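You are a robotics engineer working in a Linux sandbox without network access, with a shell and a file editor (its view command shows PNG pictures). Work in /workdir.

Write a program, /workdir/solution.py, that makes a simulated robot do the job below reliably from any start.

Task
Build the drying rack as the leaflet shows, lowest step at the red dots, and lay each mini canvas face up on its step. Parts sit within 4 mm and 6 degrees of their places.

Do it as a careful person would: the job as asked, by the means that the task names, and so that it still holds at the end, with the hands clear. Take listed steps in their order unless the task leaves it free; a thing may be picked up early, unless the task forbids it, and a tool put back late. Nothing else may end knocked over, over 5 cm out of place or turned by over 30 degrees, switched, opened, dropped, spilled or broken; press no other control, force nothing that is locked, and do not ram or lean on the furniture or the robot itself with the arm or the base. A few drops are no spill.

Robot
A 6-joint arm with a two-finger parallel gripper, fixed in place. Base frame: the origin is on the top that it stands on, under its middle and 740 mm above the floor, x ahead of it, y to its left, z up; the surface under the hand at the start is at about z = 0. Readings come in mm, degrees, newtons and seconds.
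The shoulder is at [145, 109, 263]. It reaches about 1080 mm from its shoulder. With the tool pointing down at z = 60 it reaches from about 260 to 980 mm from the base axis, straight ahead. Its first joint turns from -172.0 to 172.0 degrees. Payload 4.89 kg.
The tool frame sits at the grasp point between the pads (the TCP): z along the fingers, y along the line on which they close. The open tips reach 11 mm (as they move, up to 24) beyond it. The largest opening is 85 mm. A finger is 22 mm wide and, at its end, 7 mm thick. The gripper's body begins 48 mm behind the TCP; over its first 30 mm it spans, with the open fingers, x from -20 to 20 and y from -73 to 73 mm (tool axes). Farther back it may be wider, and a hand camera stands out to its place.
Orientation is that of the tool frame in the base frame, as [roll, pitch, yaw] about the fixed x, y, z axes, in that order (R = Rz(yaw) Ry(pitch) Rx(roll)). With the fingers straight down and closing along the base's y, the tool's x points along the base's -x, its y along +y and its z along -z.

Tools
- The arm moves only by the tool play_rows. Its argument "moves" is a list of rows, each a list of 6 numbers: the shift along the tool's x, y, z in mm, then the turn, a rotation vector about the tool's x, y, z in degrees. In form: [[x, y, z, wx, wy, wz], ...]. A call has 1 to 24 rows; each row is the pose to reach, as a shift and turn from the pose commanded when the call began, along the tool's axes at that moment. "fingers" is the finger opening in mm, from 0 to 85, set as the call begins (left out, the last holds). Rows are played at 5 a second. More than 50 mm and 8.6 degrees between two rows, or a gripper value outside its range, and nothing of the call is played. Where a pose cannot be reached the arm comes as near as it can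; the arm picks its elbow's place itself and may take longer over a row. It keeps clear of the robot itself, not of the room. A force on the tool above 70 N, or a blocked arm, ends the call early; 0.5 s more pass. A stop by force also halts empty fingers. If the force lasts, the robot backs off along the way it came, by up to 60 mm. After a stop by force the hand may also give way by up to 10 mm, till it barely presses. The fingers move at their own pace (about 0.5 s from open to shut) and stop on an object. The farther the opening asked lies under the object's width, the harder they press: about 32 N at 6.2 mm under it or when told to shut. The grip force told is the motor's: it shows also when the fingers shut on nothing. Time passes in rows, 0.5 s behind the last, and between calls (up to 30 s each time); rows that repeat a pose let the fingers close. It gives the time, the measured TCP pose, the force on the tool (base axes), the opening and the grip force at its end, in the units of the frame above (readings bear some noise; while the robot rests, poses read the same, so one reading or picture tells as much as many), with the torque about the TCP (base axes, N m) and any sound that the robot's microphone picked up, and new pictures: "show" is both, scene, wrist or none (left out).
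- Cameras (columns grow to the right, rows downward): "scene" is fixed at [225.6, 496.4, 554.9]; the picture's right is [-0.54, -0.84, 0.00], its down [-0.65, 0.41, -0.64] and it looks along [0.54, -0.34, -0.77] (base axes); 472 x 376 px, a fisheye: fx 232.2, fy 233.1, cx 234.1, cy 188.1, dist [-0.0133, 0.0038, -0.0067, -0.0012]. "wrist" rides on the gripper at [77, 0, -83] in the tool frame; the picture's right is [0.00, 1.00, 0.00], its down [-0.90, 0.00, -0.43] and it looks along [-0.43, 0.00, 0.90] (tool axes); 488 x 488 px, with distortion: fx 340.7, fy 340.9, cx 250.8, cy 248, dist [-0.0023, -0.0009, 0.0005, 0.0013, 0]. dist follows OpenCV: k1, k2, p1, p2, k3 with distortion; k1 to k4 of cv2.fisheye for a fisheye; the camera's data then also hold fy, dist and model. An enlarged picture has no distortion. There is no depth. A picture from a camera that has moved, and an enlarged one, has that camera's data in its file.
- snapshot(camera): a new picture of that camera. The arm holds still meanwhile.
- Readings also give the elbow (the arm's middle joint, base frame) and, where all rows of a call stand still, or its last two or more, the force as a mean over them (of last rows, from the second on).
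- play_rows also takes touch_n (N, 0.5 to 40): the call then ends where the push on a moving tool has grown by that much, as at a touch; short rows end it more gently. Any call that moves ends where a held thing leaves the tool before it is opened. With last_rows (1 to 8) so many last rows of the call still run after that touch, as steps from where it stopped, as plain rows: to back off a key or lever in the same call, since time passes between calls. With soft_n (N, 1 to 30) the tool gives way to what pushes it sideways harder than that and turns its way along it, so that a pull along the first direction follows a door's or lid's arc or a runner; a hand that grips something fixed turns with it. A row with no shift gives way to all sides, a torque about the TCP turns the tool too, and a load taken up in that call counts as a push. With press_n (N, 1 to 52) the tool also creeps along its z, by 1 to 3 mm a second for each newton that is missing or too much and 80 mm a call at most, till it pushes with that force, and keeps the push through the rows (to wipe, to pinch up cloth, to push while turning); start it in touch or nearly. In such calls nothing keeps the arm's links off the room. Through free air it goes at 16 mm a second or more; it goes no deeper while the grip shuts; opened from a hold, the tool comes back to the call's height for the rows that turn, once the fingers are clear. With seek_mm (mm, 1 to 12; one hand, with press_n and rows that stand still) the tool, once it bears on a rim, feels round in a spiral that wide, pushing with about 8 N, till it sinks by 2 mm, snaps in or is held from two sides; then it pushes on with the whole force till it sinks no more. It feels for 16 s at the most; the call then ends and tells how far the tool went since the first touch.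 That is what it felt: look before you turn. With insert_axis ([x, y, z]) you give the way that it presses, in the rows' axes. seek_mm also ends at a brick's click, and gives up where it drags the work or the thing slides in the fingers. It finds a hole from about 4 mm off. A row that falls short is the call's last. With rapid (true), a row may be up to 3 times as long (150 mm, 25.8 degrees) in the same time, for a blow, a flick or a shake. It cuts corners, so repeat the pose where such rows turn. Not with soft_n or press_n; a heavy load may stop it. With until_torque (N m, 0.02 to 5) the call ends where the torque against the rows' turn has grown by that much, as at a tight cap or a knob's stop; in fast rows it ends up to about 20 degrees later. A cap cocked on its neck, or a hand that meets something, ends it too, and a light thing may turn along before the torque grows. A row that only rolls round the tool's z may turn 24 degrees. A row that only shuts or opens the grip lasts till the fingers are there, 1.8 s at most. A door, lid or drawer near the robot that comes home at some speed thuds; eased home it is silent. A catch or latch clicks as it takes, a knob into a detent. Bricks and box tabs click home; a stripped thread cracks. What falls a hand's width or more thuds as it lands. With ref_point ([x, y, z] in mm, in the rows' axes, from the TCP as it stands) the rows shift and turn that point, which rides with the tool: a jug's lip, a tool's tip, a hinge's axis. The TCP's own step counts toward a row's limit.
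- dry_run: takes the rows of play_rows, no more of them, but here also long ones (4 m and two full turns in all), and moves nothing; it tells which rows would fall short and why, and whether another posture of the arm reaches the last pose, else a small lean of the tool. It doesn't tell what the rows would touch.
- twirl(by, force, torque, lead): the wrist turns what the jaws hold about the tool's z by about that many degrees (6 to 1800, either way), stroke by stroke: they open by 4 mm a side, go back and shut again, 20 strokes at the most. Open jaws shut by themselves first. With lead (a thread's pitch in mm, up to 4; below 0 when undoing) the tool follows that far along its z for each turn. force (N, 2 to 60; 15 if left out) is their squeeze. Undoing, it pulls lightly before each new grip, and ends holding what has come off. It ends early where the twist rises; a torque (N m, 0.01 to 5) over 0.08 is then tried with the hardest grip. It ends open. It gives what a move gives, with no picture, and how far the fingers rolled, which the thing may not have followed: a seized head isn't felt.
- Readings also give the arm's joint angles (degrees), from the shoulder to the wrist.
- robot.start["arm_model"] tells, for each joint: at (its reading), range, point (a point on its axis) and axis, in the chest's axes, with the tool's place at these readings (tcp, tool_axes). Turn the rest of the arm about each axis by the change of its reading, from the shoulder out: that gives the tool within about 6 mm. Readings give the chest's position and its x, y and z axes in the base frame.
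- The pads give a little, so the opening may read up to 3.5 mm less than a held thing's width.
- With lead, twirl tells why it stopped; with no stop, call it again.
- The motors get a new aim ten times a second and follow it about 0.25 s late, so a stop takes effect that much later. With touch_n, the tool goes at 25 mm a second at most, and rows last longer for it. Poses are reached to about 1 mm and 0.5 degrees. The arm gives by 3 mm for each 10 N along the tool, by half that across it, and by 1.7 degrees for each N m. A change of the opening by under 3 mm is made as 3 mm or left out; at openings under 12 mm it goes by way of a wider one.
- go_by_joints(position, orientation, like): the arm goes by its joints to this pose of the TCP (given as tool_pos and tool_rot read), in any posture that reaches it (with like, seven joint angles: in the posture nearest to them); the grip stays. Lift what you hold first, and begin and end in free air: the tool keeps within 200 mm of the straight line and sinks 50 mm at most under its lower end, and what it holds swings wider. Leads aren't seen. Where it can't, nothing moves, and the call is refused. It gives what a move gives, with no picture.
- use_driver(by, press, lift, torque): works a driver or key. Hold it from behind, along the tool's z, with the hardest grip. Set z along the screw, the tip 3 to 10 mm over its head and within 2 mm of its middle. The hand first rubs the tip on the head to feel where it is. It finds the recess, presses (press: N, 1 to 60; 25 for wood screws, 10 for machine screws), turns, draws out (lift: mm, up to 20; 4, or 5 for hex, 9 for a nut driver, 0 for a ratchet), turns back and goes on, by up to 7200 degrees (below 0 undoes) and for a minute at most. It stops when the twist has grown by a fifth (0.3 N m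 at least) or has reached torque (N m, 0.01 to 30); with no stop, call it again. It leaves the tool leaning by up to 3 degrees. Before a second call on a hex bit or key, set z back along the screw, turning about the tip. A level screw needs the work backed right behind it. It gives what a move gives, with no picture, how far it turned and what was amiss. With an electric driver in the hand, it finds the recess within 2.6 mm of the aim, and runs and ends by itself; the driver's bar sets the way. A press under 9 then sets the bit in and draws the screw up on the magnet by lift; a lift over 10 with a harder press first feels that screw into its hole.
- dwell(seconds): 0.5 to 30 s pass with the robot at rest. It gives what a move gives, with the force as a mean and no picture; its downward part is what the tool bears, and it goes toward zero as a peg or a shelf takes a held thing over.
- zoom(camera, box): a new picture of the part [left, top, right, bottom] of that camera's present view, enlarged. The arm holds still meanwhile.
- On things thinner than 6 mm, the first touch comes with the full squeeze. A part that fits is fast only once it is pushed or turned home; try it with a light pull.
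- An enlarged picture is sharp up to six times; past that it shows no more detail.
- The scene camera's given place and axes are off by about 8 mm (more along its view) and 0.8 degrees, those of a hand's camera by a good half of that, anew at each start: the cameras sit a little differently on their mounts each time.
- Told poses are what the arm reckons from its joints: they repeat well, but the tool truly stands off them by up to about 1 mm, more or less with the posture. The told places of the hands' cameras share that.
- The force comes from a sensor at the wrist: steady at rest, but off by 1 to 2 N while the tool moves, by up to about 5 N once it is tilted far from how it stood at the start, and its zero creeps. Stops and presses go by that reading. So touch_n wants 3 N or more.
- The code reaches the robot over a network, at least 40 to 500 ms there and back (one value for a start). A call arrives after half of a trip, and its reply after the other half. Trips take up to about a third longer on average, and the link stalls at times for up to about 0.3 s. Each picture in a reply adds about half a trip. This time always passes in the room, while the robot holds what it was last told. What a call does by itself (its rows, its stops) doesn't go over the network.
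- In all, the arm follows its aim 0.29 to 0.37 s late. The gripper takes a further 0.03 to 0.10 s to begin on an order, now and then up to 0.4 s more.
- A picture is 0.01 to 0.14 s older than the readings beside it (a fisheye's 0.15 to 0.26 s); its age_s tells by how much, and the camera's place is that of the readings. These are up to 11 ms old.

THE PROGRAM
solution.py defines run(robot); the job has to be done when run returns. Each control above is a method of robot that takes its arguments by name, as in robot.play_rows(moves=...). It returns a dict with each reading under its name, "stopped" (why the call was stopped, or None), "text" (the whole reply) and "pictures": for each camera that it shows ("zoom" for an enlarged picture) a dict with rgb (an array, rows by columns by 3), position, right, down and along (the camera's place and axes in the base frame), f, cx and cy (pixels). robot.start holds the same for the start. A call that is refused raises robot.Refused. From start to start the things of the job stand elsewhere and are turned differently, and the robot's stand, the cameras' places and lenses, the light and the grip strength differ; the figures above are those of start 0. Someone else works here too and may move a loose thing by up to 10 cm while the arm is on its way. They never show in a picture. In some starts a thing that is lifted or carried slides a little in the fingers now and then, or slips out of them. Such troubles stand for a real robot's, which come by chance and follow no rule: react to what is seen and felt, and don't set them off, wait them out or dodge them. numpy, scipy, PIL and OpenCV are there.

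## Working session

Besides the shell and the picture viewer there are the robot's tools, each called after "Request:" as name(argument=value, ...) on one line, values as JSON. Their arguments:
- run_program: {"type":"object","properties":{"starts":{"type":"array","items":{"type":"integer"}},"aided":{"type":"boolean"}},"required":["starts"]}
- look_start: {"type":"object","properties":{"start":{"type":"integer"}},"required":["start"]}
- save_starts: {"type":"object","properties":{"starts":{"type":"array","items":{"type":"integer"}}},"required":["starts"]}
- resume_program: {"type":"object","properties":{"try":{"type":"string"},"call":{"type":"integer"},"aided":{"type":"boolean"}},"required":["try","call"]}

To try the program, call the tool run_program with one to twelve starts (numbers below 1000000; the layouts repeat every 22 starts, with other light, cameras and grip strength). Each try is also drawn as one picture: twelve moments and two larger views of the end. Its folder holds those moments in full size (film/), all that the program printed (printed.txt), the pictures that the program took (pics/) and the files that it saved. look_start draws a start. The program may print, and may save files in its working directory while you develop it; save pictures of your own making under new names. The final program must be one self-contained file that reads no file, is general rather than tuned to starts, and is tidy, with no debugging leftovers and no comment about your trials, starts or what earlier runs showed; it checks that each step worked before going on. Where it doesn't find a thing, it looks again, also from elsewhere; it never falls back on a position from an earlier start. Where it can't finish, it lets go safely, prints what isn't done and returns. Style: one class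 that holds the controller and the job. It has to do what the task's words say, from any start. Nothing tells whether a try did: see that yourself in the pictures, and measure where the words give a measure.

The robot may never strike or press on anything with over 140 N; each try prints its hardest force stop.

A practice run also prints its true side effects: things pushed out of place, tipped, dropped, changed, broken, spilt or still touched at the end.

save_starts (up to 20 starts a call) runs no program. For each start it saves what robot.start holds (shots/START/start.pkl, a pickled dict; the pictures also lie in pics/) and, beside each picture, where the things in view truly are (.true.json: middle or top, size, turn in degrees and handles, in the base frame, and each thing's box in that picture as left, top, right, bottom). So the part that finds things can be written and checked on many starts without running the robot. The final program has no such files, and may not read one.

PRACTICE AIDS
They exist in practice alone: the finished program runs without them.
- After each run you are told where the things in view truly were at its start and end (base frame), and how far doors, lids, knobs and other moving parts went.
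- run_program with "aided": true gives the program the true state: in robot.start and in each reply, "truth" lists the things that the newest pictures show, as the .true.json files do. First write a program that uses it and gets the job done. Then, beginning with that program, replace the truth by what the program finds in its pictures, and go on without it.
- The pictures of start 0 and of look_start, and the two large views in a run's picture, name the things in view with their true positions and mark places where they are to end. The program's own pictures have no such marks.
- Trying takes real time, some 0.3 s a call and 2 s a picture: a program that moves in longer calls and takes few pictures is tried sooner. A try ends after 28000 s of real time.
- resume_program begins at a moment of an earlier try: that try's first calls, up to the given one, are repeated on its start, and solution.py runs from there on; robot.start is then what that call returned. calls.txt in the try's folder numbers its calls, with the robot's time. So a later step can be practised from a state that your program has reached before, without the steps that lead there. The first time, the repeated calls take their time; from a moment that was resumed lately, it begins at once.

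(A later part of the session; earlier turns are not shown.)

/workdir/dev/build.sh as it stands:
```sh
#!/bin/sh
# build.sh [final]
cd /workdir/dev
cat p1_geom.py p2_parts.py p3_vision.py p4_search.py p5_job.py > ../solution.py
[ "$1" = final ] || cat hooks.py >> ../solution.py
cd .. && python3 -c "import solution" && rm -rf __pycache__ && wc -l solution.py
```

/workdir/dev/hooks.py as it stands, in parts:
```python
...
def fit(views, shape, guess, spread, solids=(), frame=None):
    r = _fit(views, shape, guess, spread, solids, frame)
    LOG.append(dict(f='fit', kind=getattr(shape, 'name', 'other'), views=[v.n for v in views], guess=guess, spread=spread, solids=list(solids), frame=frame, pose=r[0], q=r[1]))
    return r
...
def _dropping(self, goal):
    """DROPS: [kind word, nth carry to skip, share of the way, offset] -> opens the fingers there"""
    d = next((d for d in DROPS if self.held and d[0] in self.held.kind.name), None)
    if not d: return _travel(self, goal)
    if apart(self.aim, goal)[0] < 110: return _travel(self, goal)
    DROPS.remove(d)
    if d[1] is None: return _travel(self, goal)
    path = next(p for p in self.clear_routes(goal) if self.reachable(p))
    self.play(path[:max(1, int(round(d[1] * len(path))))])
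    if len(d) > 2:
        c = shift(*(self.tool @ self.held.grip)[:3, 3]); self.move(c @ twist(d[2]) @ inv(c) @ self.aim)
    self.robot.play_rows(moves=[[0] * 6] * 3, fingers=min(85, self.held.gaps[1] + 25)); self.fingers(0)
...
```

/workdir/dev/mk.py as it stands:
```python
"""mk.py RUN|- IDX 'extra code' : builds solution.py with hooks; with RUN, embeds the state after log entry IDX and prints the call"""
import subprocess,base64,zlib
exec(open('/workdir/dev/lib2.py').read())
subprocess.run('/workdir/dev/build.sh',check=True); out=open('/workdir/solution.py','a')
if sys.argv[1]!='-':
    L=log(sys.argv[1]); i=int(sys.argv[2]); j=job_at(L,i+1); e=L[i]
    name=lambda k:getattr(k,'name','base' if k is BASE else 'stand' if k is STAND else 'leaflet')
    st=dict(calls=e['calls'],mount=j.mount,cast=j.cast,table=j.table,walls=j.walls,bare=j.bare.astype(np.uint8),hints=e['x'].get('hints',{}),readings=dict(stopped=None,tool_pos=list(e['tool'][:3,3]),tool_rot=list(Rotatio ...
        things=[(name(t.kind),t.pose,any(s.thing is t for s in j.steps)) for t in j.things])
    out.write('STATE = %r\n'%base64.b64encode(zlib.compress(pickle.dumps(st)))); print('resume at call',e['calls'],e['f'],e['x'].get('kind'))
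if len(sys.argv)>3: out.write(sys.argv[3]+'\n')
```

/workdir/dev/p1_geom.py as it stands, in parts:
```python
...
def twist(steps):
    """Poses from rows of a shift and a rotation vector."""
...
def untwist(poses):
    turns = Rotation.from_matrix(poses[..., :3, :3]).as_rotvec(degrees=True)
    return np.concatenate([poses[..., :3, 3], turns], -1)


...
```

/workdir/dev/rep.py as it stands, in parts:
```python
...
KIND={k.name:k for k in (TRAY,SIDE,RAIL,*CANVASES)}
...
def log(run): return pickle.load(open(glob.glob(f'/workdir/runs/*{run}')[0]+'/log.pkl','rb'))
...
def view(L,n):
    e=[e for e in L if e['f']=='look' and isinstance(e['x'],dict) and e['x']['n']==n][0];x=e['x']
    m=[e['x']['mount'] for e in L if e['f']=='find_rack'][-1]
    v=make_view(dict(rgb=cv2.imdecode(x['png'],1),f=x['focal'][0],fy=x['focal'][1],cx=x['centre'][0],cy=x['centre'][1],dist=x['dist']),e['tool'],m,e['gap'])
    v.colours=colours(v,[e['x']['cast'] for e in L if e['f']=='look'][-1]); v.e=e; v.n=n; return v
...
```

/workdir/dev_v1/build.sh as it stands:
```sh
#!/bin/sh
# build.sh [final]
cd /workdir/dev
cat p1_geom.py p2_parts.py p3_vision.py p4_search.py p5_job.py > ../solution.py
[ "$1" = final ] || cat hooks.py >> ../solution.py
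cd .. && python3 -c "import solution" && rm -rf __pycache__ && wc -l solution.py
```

```bash
cd /workdir && python3 dev/rep.py 029_start2 200 290 | cut -c1-170 | grep -v "search\|hunt" | tail -32; cat > /tmp/e.py <<'E'
import sys; sys.path.insert(0,'/workdir/dev'); from ed import F
with F('p5_job') as f:
    f.rep("(10, 0.5, 26, 0.3, 12, 0.5)","(10, 1.2, 26, 0.3, 12, 0.6)")
    f.rep("(1.5, 0.3, 1.2, 0.2, swing, 0.4)","(1.5, 1.2, 1.2, 0.2, swing, 0.6)")
    f.rep('''            held.grip = inv(self.tool) @ pose
''','''            held.grip = twist(untwist(inv(self.tool) @ pose @ inv(held.grip)) * BETWEEN_PADS) @ held.grip
''')
    f.rep('''LINK_RADII =''','''BETWEEN_PADS = (1, 0, 1, 0, 1, 0)
LINK_RADII =''')
    f.rep('''        """Ways out, up, round and down to a pose, the short ones first."""''','''        """Ways out, up, round and down to a pose, the short ones first; a load is drawn in before it is swung round."""''')
    f.rep('''        outward = [(*out, 0) for out in product((0, 70, 150, -80, -170), repeat=2)]
''','''        drawn_in = min(places[1, 1] - places[0, 1], 0) if self.held else 0
        outward = list(product({0, 70, 150, -80, -170, drawn_in}, (0, 70, 150, -80, -170), [0]))
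''')
    f.rep('''        for height, out, long_way in sorted(product(heights, outward, (False, True)),
                                            key=lambda way: sum(way[0]) + np.abs(way[1]).sum() + 250 * way[2]):
''','''        for height, out, long_way in sorted(product(heights, outward, (False, True)), key=lambda way: (
                sum(way[0]) + np.abs(np.subtract(way[1], (drawn_in, 0, 0))).sum() + 250 * way[2])):
''')
    f.rep("NoGrip: 2, Unseen: 3","NoGrip: 4, Unseen: 3")
E
python3 /tmp/e.py; cat > /tmp/c.py <<'E'
exec(open('/workdir/dev/lib2.py').read())
from multiprocessing import Pool
def one(r):
    L=log(r); out=[]
    for i,e in enumerate(L):
        if e['f']=='feel_grip' and isinstance(e['x'],dict):
            lk=[n for n in range(i) if L[n]['f']=='look'][-1]; f=L[lk+1]; K=KIND[f['kind']]; v=view(L,L[lk]['x']['n']); T=L[lk]['tool']
            a=fit([v],K,f['guess'],(1.5,1.2,1.2,.2,.5,.6),frame=T); b=fit([v],K,f['guess'],(10,1.2,26,.3,12,.6),frame=T)
            out.append((K.name[-4:],r,i,round(float(f['q']),2),round(float(L[lk+2]['q']),2),round(float(a[1]),2),round(float(b[1]),2),untwist(inv(T)@(b if b[1]>a[1]+.07 else a)[0]@inv(f['guess'])@T).round(1)))
    return out
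R=sum(Pool(2).map(one,['029_start2','026_start17','029_start1','026_start10']),[])
for k in('tray','side','rail','nvas'):
    v=[x for x in R if x[0]==k]; print(k,len(v),'old min',sorted(x[3] for x in v)[:6],'new min',sorted(x[5] for x in v)[:6],'far wins old',sum(x[4]>x[3]+.07 for x in v),'new',[(x[1][4:],x[2],x[5],x[6],x[7][[0,2,4]]) for x in v if x[6]>x[5]+.07])
E
python3 /tmp/c.py
```

```text
203  fit tray [31] q0.55 moved [ 1.6  0.6  0.  -0.   0.  -0.1] [2.7 1.0 0.8 p-0.1 y0.2]
205  play {'touch_n': 5} left [ 0.5 -0.4 -0.4] gap 41.9 [0.9, 0.0, -0.6]  
206  play {'fingers': 15} left [ 0.4 -0.5 -0.5] gap 22.0 [0.3, -0.4, -0.2]  
210  fit tray [32] q0.43 moved [-0.9  0.1 -0.7  0.1 -0.1  0. ] [1.9 0.2 -0.3 p-0.1 y0.0]
211  fit tray [32] q0.62 moved [ 0.4  0.8  0.1  0.2 -0.3  0.1] [3.2 0.9 0.4 p-0.3 y0.1]
217  fit tray [33] q0.66 moved [ 0.   0.2 -0.1  0.   0.1  0. ] [2.7 0.2 1.8 p-0.2 y-0.2]
218  fit tray [33] q0.67 moved [ 0.   0.2 -0.1  0.   0.2  0. ] [2.7 0.3 1.8 p-0.1 y-0.2]
221  play {'touch_n': 5} left [0.6 0.1 8.3] gap 22.0 [-0.3, 0.2, 2.0] stopped in row 10: the force on the tool 
224  fit tray [34] q0.64 moved [-0.6 -0.   0.  -0.1  2.  -0. ] [2.0 0.4 3.1 p2.1 y-0.2]
225  fit tray [34] q0.61 moved [-0.5 -0.   0.1 -0.1  2.  -0. ] [2.1 0.4 3.1 p2.1 y-0.2]
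228  play {'touch_n': 5} left [ 0.2 -0.3  8.5] gap 22.0 [0.4, -0.4, -1.8] stopped in row 9: the force on the tool  
231  fit tray [35] q0.66 moved [-0.6  0.   0.1 -0.   2.2 -0. ] [2.2 0.9 3.8 p2.2 y-0.1]
232  fit tray [35] q0.67 moved [-0.4  0.   0.2 -0.   2.2  0. ] [2.4 0.9 3.9 p2.2 y-0.1]
235  play {'touch_n': 5} left [-0.7 -0.3  5.6] gap 22.0 [-0.1, -0.9, -1.6] stopped in row 11: the force on the tool 
236 SEAT t241 call 129 cpu0  True [0.2 0.6 0.6]
237  play {'fingers': 42} left [0. 0. 0.] gap 41.5 [0.0, -0.7, -1.1]  
249  fit tray [36, 37] q0.70 moved [-3.  -1.3  0.  -0.   0.   0.1] [-1.3 -1.1 0.1 p-0.1 y-0.0]
250  fit tray [36, 37] q0.70 moved [-3.1 -1.3  0.  -0.   0.   0.1] [-1.4 -1.2 0.1 p-0.1 y-0.0]
259  fit tray [36, 37, 38, 39] q0.62 moved [-3.1 -1.3  0.   0.   0.   0.1] [-1.3 -1.1 0.1 p-0.1 y0.0]
260  fit tray [36, 37, 38, 39] q0.62 moved [-3.3 -1.3  0.   0.  -0.   0.2] [-1.6 -1.1 0.1 p-0.1 y0.0]
262 DO t264 call 144 cpu33 
263 PLAN tray True grip [ -2.2   0.  -32.2   0.   10.    0. ] to [313.1 123.3  29.1  -0.2  -0.1  44.9] cpu0
264  play {'fingers': 42} left [ 0.  -0.1  0. ] gap 41.5 [-0.5, -1.2, -2.1]  
270  fit tray [40] q0.59 moved [-0.5 -0.6 -0.  -0.   0.  -0.1] [-1.8 -1.7 0.1 p-0.1 y-0.1]
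272  play {'touch_n': 5} left [ 0.1 -0.   0.3] gap 41.5 [-0.6, -0.3, -0.6]  
273  play {'fingers': 15} left [ 0.1 -0.   0.3] gap 22.0 [0.1, 0.1, -1.1]  
277  fit tray [41] q0.49 moved [-0.3  0.  -0.4  0.   0.1 -0. ] [-1.7 -1.3 -0.4 p-0.1 y0.0]
278  fit tray [41] q0.53 moved [ 0.9 -0.4 -1.7 -0.1  0.   0.1] [-0.5 -1.8 -1.7 p-0.2 y0.1]
284  fit tray [42] q0.53 moved [-0.  -0.  -0.   0.   0.1 -0. ] [-2.0 -0.8 0.1 p-0.0 y-0.0]
285  fit tray [42] q0.55 moved [ 0.  -0.  -0.2  0.1  0.3 -0. ] [-2.0 -0.8 -0.0 p0.1 y-0.0]
288  play {'touch_n': 5} left [ 0.3 -0.3  4.2] gap 22.0 [-1.2, 0.2, -2.6] stopped in row 12: the force on the tool 
289 SEAT t292 call 159 cpu0  True [ 0.3 -0.3 -0.8]
tray 12 old min [0.43, 0.44, 0.49, 0.53, 0.55, 0.55] new min [0.42, 0.49, 0.5, 0.54, 0.55, 0.56] far wins old 1 new [('start2', 226, 0.5, 0.61, array([ 0.6, -0.1, -2. ])), ('start2', 233, 0.49, 0.67, array([ 0.8, -0.2, -2.2]))]
side 16 old min [0.37, 0.38, 0.43, 0.45, 0.46, 0.46] new min [0.39, 0.46, 0.46, 0.48, 0.5, 0.52] far wins old 2 new []
rail 118 old min [0.35, 0.38, 0.39, 0.39, 0.4, 0.41] new min [0.45, 0.47, 0.47, 0.48, 0.49, 0.51] far wins old 24 new [('start2', 535, 0.57, 0.64, array([-1.5,  9.5,  6.8])), ('start2', 542, 0.48, 0.69, array([-0.1,  8.3,  0.4])), ('start2', 666, 0.6, 0.67, array([ 0. , -0.3, -0.1])), ('start2', 1135, 0.56, 0.65, array([ 0.8, -2.9, -2.2])), ('start2', 1149, 0.56, 0.66, array([ 0.2, -3.3, -1.1])), ('start2', 1312, 0.56, 0.66, array([ 0.5, -4. , -2.1])), ('start2', 1455, 0.53, 0.66, array([ 1.1, -3.9, -3. ])), ('start2', 1629, 0.53, 0.65, array([ 1. , -3.9, -2.9])), ('start2', 1960, 0.51, 0.6, array([ 4.6, -2.4, -0.2])), ('start2', 1967, 0.45, 0.6, array([ 4.3, -1.9, -0.9]))]
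nvas 29 old min [0.42, 0.42, 0.48, 0.49, 0.5, 0.51] new min [0.46, 0.51, 0.59, 0.59, 0.6, 0.61] far wins old 9 new [('start2', 883, 0.46, 0.66, array([0.1, 2. , 2. ])), ('start17', 792, 0.59, 0.68, array([-2.3,  1.1,  0.9])), ('start1', 695, 0.51, 0.72, array([ 2.8, -2.8,  4.6]))]
```

```bash
cd /workdir && python3 dev/mk.py - 0 'RANDOM = lambda r: [["tray", r.uniform(.3, .95)], *[["side", None]] * int(r.integers(2)), ["side", r.uniform(.4, .98)]]' && sed -i 's/apart(self.aim, goal)\[0\] < 110/apart(self.aim, goal)[0] < 85/' dev/hooks.py solution.py
```

```text
1649 solution.py
```

Request:
run_program(starts=[3,6,7,8], aided=true)

```text
start 3: the program ran to its end; ended at 1025 s after 581 calls; force stops 0; side effects: none; picture: runs/030_start3/film.png
truly, at the start (base frame, mm): drip tray middle [230.0, -359.0, 15.0], turned -98.0 degrees; stepped side middle [302.0, 84.0, 72.0], turned -86.0 degrees; stepped side middle [306.0, 39.0, 72.0], turned -86.0 degrees; wooden rail middle [181.0, 329.0, 14.0], turned -126.0 degrees; wooden rail middle [211.0, 308.0, 14.0], turned -126.0 degrees; wooden rail middle [240.0, 287.0, 14.0], turned -126.0 degrees; wooden rail middle [269.0, 266.0, 14.0], turned -126.0 degrees; wooden rail middle [298.0, 245.0, 14.0], turned -126.0 degrees; wooden rail middle [327.0, 224.0, 14.0], turned -126.0 degrees; green mini canvas middle [365.0, -560.0, 9.0], turned -94.0 degrees; magenta mini canvas middle [575.0, -435.0, 9.0], turned -56.0 degrees; violet mini canvas middle [131.0, -555.0, 9.0], turned -111.0 degrees; leaflet middle [573.0, -95.0, 133.0], turned -87.0 degrees; oak base middle [310.0, -133.0, 18.0], turned -90.0 degrees; side stand middle [304.0, 61.0, 13.0], turned -86.0 degrees
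truly, at the end (base frame, mm): drip tray middle [309.0, -133.0, 44.0], turned 90.0 degrees; stepped side middle [310.0, -45.0, 77.0], turned -90.0 degrees; stepped side middle [311.0, -221.0, 77.0], turned -90.0 degrees; wooden rail middle [398.0, -133.0, 137.0], turned 90.0 degrees; wooden rail middle [366.0, -133.0, 137.0], turned 90.0 degrees; wooden rail middle [326.0, -132.0, 107.0], turned 90.0 degrees; wooden rail middle [294.0, -132.0, 107.0], turned 90.0 degrees; wooden rail middle [254.0, -133.0, 77.0], turned -90.0 degrees; wooden rail middle [223.0, -133.0, 77.0], turned 90.0 degrees; green mini canvas middle [239.0, -134.0, 91.0], turned -90.0 degrees; magenta mini canvas middle [310.0, -134.0, 121.0], turned -90.0 degrees; violet mini canvas middle [383.0, -133.0, 151.0], turned -90.0 degrees; oak base middle [310.0, -133.0, 18.0], turned -90.0 degrees; leaflet middle [573.0, -95.0, 133.0], turned -87.0 degrees; side stand middle [304.0, 61.0, 13.0], turned -86.0 degrees
drops [('tray', 0.35), ('side', 0.8)]
Taking up the tray again: the tray slipped out
Taking up the side again: the side slipped out
Taking up the rail again: the rail does not go down in its place
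Taking up the rail again: the rail slid in the fingers
The rack is built and the canvases lie on it.

start 6: the program ran to its end; ended at 943 s after 518 calls; force stops 0; side effects: none; picture: runs/030_start6/film.png
truly, at the start (base frame, mm): drip tray middle [268.0, -362.0, 15.0], turned -90.0 degrees; stepped side middle [307.0, 73.0, 72.0], turned -83.0 degrees; stepped side middle [312.0, 29.0, 72.0], turned -83.0 degrees; wooden rail middle [273.0, 291.0, 14.0], turned -97.0 degrees; wooden rail middle [309.0, 286.0, 14.0], turned -97.0 degrees; wooden rail middle [344.0, 281.0, 14.0], turned -97.0 degrees; wooden rail middle [380.0, 277.0, 14.0], turned -97.0 degrees; wooden rail middle [416.0, 272.0, 14.0], turned -97.0 degrees; wooden rail middle [451.0, 267.0, 14.0], turned -97.0 degrees; green mini canvas middle [289.0, -552.0, 9.0], turned -94.0 degrees; magenta mini canvas middle [448.0, -569.0, 9.0], turned 172.0 degrees; violet mini canvas middle [206.0, -592.0, 9.0], turned 82.0 degrees; leaflet middle [564.0, -261.0, 133.0], turned -86.0 degrees; oak base middle [310.0, -133.0, 18.0], turned -90.0 degrees
truly, at the end (base frame, mm): drip tray middle [308.0, -133.0, 44.0], turned 91.0 degrees; stepped side middle [311.0, -45.0, 77.0], turned -90.0 degrees; stepped side middle [311.0, -221.0, 77.0], turned -90.0 degrees; wooden rail middle [399.0, -134.0, 137.0], turned 90.0 degrees; wooden rail middle [327.0, -134.0, 107.0], turned 90.0 degrees; wooden rail middle [254.0, -133.0, 77.0], turned 90.0 degrees; wooden rail middle [223.0, -133.0, 77.0], turned 90.0 degrees; wooden rail middle [295.0, -133.0, 107.0], turned -90.0 degrees; wooden rail middle [367.0, -134.0, 137.0], turned 90.0 degrees; green mini canvas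 middle [238.0, -132.0, 91.0], turned -90.0 degrees; magenta mini canvas middle [311.0, -134.0, 121.0], turned -90.0 degrees; violet mini canvas middle [383.0, -134.0, 151.0], turned -90.0 degrees; leaflet middle [564.0, -261.0, 133.0], turned -86.0 degrees; oak base middle [310.0, -133.0, 18.0], turned -90.0 degrees; side stand middle [309.0, 51.0, 13.0], turned -83.0 degrees
drops [('tray', 0.34), ('side', 0.72)]
Taking up the tray again: the tray slipped out
Taking up the side again: the side slipped out
Taking up the rail again: the rail is not where it was
The rack is built and the canvases lie on it.

start 7: the program ran to its end; ended at 1903 s after 1114 calls; force stops 0; side effects: none; picture: runs/030_start7/film.png
truly, at the start (base frame, mm): drip tray middle [267.0, -355.0, 15.0], turned -93.0 degrees; stepped side middle [344.0, 86.0, 72.0], turned -83.0 degrees; stepped side middle [350.0, 41.0, 72.0], turned -83.0 degrees; wooden rail middle [157.0, 307.0, 14.0], turned -114.0 degrees; wooden rail middle [190.0, 293.0, 14.0], turned -114.0 degrees; wooden rail middle [223.0, 278.0, 14.0], turned -114.0 degrees; wooden rail middle [256.0, 263.0, 14.0], turned -114.0 degrees; wooden rail middle [289.0, 249.0, 14.0], turned -114.0 degrees; wooden rail middle [322.0, 234.0, 14.0], turned -114.0 degrees; green mini canvas middle [314.0, -539.0, 9.0], turned -98.0 degrees; magenta mini canvas middle [420.0, -619.0, 9.0], turned 93.0 degrees; violet mini canvas middle [149.0, -541.0, 9.0], turned 101.0 degrees; leaflet middle [568.0, -259.0, 133.0], turned -90.0 degrees; oak base middle [310.0, -133.0, 18.0], turned -90.0 degrees
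truly, at the end (base frame, mm): drip tray middle [345.0, -286.0, 37.0], turned -152.0 degrees; stepped side middle [344.0, 86.0, 72.0], turned -83.0 degrees; stepped side middle [311.0, -45.0, 77.0], turned -90.0 degrees; wooden rail middle [157.0, 307.0, 14.0], turned -114.0 degrees; wooden rail middle [190.0, 293.0, 14.0], turned -114.0 degrees; wooden rail middle [223.0, 278.0, 14.0], turned -114.0 degrees; wooden rail middle [256.0, 263.0, 14.0], turned -114.0 degrees; wooden rail middle [289.0, 249.0, 14.0], turned -114.0 degrees; wooden rail middle [322.0, 234.0, 14.0], turned -114.0 degrees; green mini canvas middle [314.0, -539.0, 9.0], turned -98.0 degrees; magenta mini canvas middle [420.0, -619.0, 9.0], turned 93.0 degrees; violet mini canvas middle [149.0, -541.0, 9.0], turned 101.0 degrees; leaflet middle [571.0, -260.0, 133.0], turned -90.0 degrees; oak base middle [310.0, -133.0, 18.0], turned -90.0 degrees; side stand middle [347.0, 64.0, 13.0], turned -83.0 degrees
drops [('tray', 0.37), ('side', 0.62)]
Taking up the tray again: the tray is not where it was
Taking up the tray again: the tray slipped out
Taking up the tray again: the tray cannot be gripped
Taking up the side again: the side slipped out
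Taking up the side again: the side does not go down in its place
Taking up the side again: the side is not where it was
Not in place: tray, side, rail, rail, rail, rail, rail, rail, green canvas, magenta canvas, violet canvas

start 8: the program ran to its end; ended at 1248 s after 638 calls; force stops 0; side effects: none; picture: runs/030_start8/film.png
truly, at the start (base frame, mm): drip tray middle [408.0, -123.0, 15.0], turned -47.0 degrees; stepped side middle [172.0, 278.0, 72.0], turned -47.0 degrees; stepped side middle [203.0, 245.0, 72.0], turned -47.0 degrees; wooden rail middle [-2.0, 366.0, 14.0], turned -51.0 degrees; wooden rail middle [26.0, 389.0, 14.0], turned -51.0 degrees; wooden rail middle [54.0, 411.0, 14.0], turned -51.0 degrees; wooden rail middle [82.0, 434.0, 14.0], turned -51.0 degrees; wooden rail middle [109.0, 457.0, 14.0], turned -51.0 degrees; wooden rail middle [137.0, 480.0, 14.0], turned -51.0 degrees; magenta mini canvas middle [708.0, 13.0, 9.0], turned 31.0 degrees; violet mini canvas middle [530.0, -318.0, 9.0], turned -159.0 degrees; leaflet middle [478.0, 331.0, 133.0], turned -42.0 degrees; side stand middle [187.0, 262.0, 13.0], turned -47.0 degrees; oak base middle [313.0, 125.0, 18.0], turned -45.0 degrees; rail cradle middle [68.0, 423.0, 7.0], turned 39.0 degrees
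truly, at the end (base frame, mm): drip tray middle [312.0, 124.0, 44.0], turned -45.0 degrees; stepped side middle [251.0, 188.0, 77.0], turned -45.0 degrees; stepped side middle [375.0, 63.0, 77.0], turned -45.0 degrees; wooden rail middle [375.0, 188.0, 137.0], turned 135.0 degrees; wooden rail middle [323.0, 137.0, 107.0], turned 135.0 degrees; wooden rail middle [273.0, 86.0, 77.0], turned 135.0 degrees; wooden rail middle [251.0, 63.0, 77.0], turned 135.0 degrees; wooden rail middle [301.0, 113.0, 107.0], turned 135.0 degrees; wooden rail middle [352.0, 165.0, 137.0], turned 135.0 degrees; green mini canvas middle [262.0, 74.0, 91.0], turned -45.0 degrees; magenta mini canvas middle [312.0, 125.0, 121.0], turned -45.0 degrees; violet mini canvas middle [363.0, 176.0, 151.0], turned -45.0 degrees; leaflet middle [478.0, 331.0, 133.0], turned -42.0 degrees; oak base middle [313.0, 125.0, 18.0], turned -45.0 degrees; side stand middle [187.0, 262.0, 13.0], turned -47.0 degrees
drops [('tray', 0.57), ('side', 0.88)]
Taking up the tray again: the tray slipped out
Taking up the side again: the side slipped out
Taking up the side again: the side slid in the fingers
Taking up the violet canvas again: the violet canvas slipped out
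The rack is built and the canvases lie on it.
```

```bash
cd /workdir && ls && ls dev && wc -l dev/p*.py && python3 dev/rep.py b 030
```

```text
dev
dev_v1
mont.py
pics
runs
shots
solution.py
start0
tab.py
aided1.py
ba.py
build.sh
cal
cal0.npy
cases.pkl
collect.py
collect_full.py
data.py
ed.py
events.py
hooks.py
lib.py
lib2.py
meas.py
mk.py
p1_geom.py
p2_parts.py
p3_vision.py
p4_search.py
p5_job.py
reach.py
rep.py
showlog.py
slips.py
t_cal.py
t_close.py
t_cls.py
t_col.py
t_dims.py
t_hand.py
t_leaf.py
t_leaf2.py
t_ov.py
t_search.py
t_stop.py
  211 dev/p1_geom.py
  215 dev/p2_parts.py
  183 dev/p3_vision.py
  235 dev/p4_search.py
  702 dev/p5_job.py
 1546 total
030_start3 t1025 rack(310, -133, 0) [ 0.2 -0.4  1.  -0. ] | tray. <<167 the tray slipped out')>> | tray rec.. z0.1 | side. <<279 the side slipped out')>> | side rec | side.. z-0.9 | rail.. z-0.8 | rail.. z-0.9 | rail.. z-0.8 | rail.. z-0.8 | rail. (hand q0.33/0.26 [-12.7 -0.2 0.1 p10.5 y-0.2]). z0.2 <<627 >> | rail....... z34.3 <<695 the rail does not go down in its place')>> | rail (hand q0.34/0.28 [-17.6 -0.3 16.4 p-35.9 y0.1]). (hand q0.27/0.23 [-10.5 -0.5 8.2 p-6.4 y-0.1]).. (hand q0.27/0.25 [-13.6 -0.4 0.3 p-1.9 y0.1]). z-0.0. (hand q0.32/0.30 [-1.0 0.4 -4.2 p4.1 y0.1]) <<801 the rail slid in the fingers')>> | rail (hand q0.57/0.68 [-0.4 0.4 -0.6 p1.0 y0.1]). z-1.0.. z-0.6 | rail.. z-1.2 | gree.. z-0.5 | mage.. z-0.5 | viol.. z-0.5
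030_start6 t943 rack(310, -133, 0) [ 0.5  0.3  0.9 -0.1] | tray. <<167 the tray slipped out')>> | tray rec.. z0.9 | side. <<279 the side slipped out')>> | side rec. (hand q0.39/0.58 [0.2 -5.6 0.3 p0.1 y0.1]). z-0.9 | side.. z-1.0 | rail.. z-1.0 | rail.. z-0.8 | rail. <<526 the rail is not where it was')>> | rail rec.. z-1.0 | rail.. z-1.3 | rail.. z-0.5 | rail.. z-0.7 | gree.. z-0.5 | mage.. z0.0 | viol.. z-0.2
030_start7 t1903 rack(310, -133, 0) [ 0.  -0.  -0.2 -0. ] | tray <<157 the tray is not where it was')>> | tray rec. <<216 the tray slipped out')>> | tray rec <<266 he tray cannot be gripped')>> | tray rec <<306 he tray cannot be gripped')>> | tray rec <<346 he tray cannot be gripped')>> | side. <<367 the side slipped out')>> | side rec....... z50.1 <<500 the side does not go down in its place')>> | side. z-0.2....... z50.7 <<594 the side does not go down in its place')>> | side. z-0.0....... z49.9 <<688 the side does not go down in its place')>> | side. z0.6....... z49.4 <<782 the side does not go down in its place')>> | side. z0.6....... z50.1 <<876 the side does not go down in its place')>> | side. z0.8....... z50.0 <<970 the side does not go down in its place')>> | side. z0.0....... z49.9 <<1064 the side does not go down in its place')>> | side. z0.6....... z49.7 <<1158 the side does not go down in its place')>> | side. z1.1....... z50.3 <<1252 the side does not go down in its place')>> | side. z-0.4....... z49.7 <<1346 the side does not go down in its place')>> | side. z1.1....... z50.4 <<1440 the side does not go down in its place')>> | side. z0.4....... z49.7 <<1534 the side does not go down in its place')>> | side. z0.4. (hand q0.31/0.34 [0.4 0.7 1.2 p0.3 y-2.1])...... z49.5 <<1636 the side does not go down in its place')>> | side. z0.4. (hand q0.19/0.26 [-54.2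 31.9 8.4 p2.7 y60.0]) (hand q0.25/0.32 [1.5 4.0 1.1 p-0.3 y-2.1]) <<1703 the side does not go down in its place')>> | side (hand q0.25/0.19 [-27.2 57.8 -4.5 p2.8 y24.7]). z1.1 <<1749 the side is not where it was')>> | side rec.. z12.2
030_start8 t1248 rack(313, 125, 45) [-0.1 -0.6  0.2 -0.1] | tray. <<167 the tray slipped out')>> | tray rec.. z-0.7 | side. (hand q0.43/0.51 [-2.4 -0.0 1.2 p1.4 y-0.0]). z-1.6 | side. <<321 the side slipped out')>> | side rec. (hand q0.34/0.55 [4.8 -1.8 8.4 p-4.9 y0.3]) <<407 the side slid in the fingers')>> | side...... z-0.5. (hand q0.34/0.61 [-0.1 -0.5 -0.7 p-0.2 y-0.5]) <<482 the side slid in the fingers')>> | side...... z50.7. rec. (hand q0.00/0.18 [0.6 -0.6 -0.9 p0.1 y-0.5]) (hand q0.00/0.22 [0.2 -0.5 -0.7 p0.1 y-0.5]). z-1.7 | rail.. z0.2 | rail.. z-1.0 | rail.. z-0.4 | rail.. z0.1 | rail.. z-0.2 | rail.. z-0.2 | gree. (hand q0.43/0.71 [-0.7 0.6 -0.4 p-0.8 y-0.3]). z-0.7 | mage.. z-0.3 | viol. <<1056 the violet canvas slipped out')>> | viol rec.. z0.2
```

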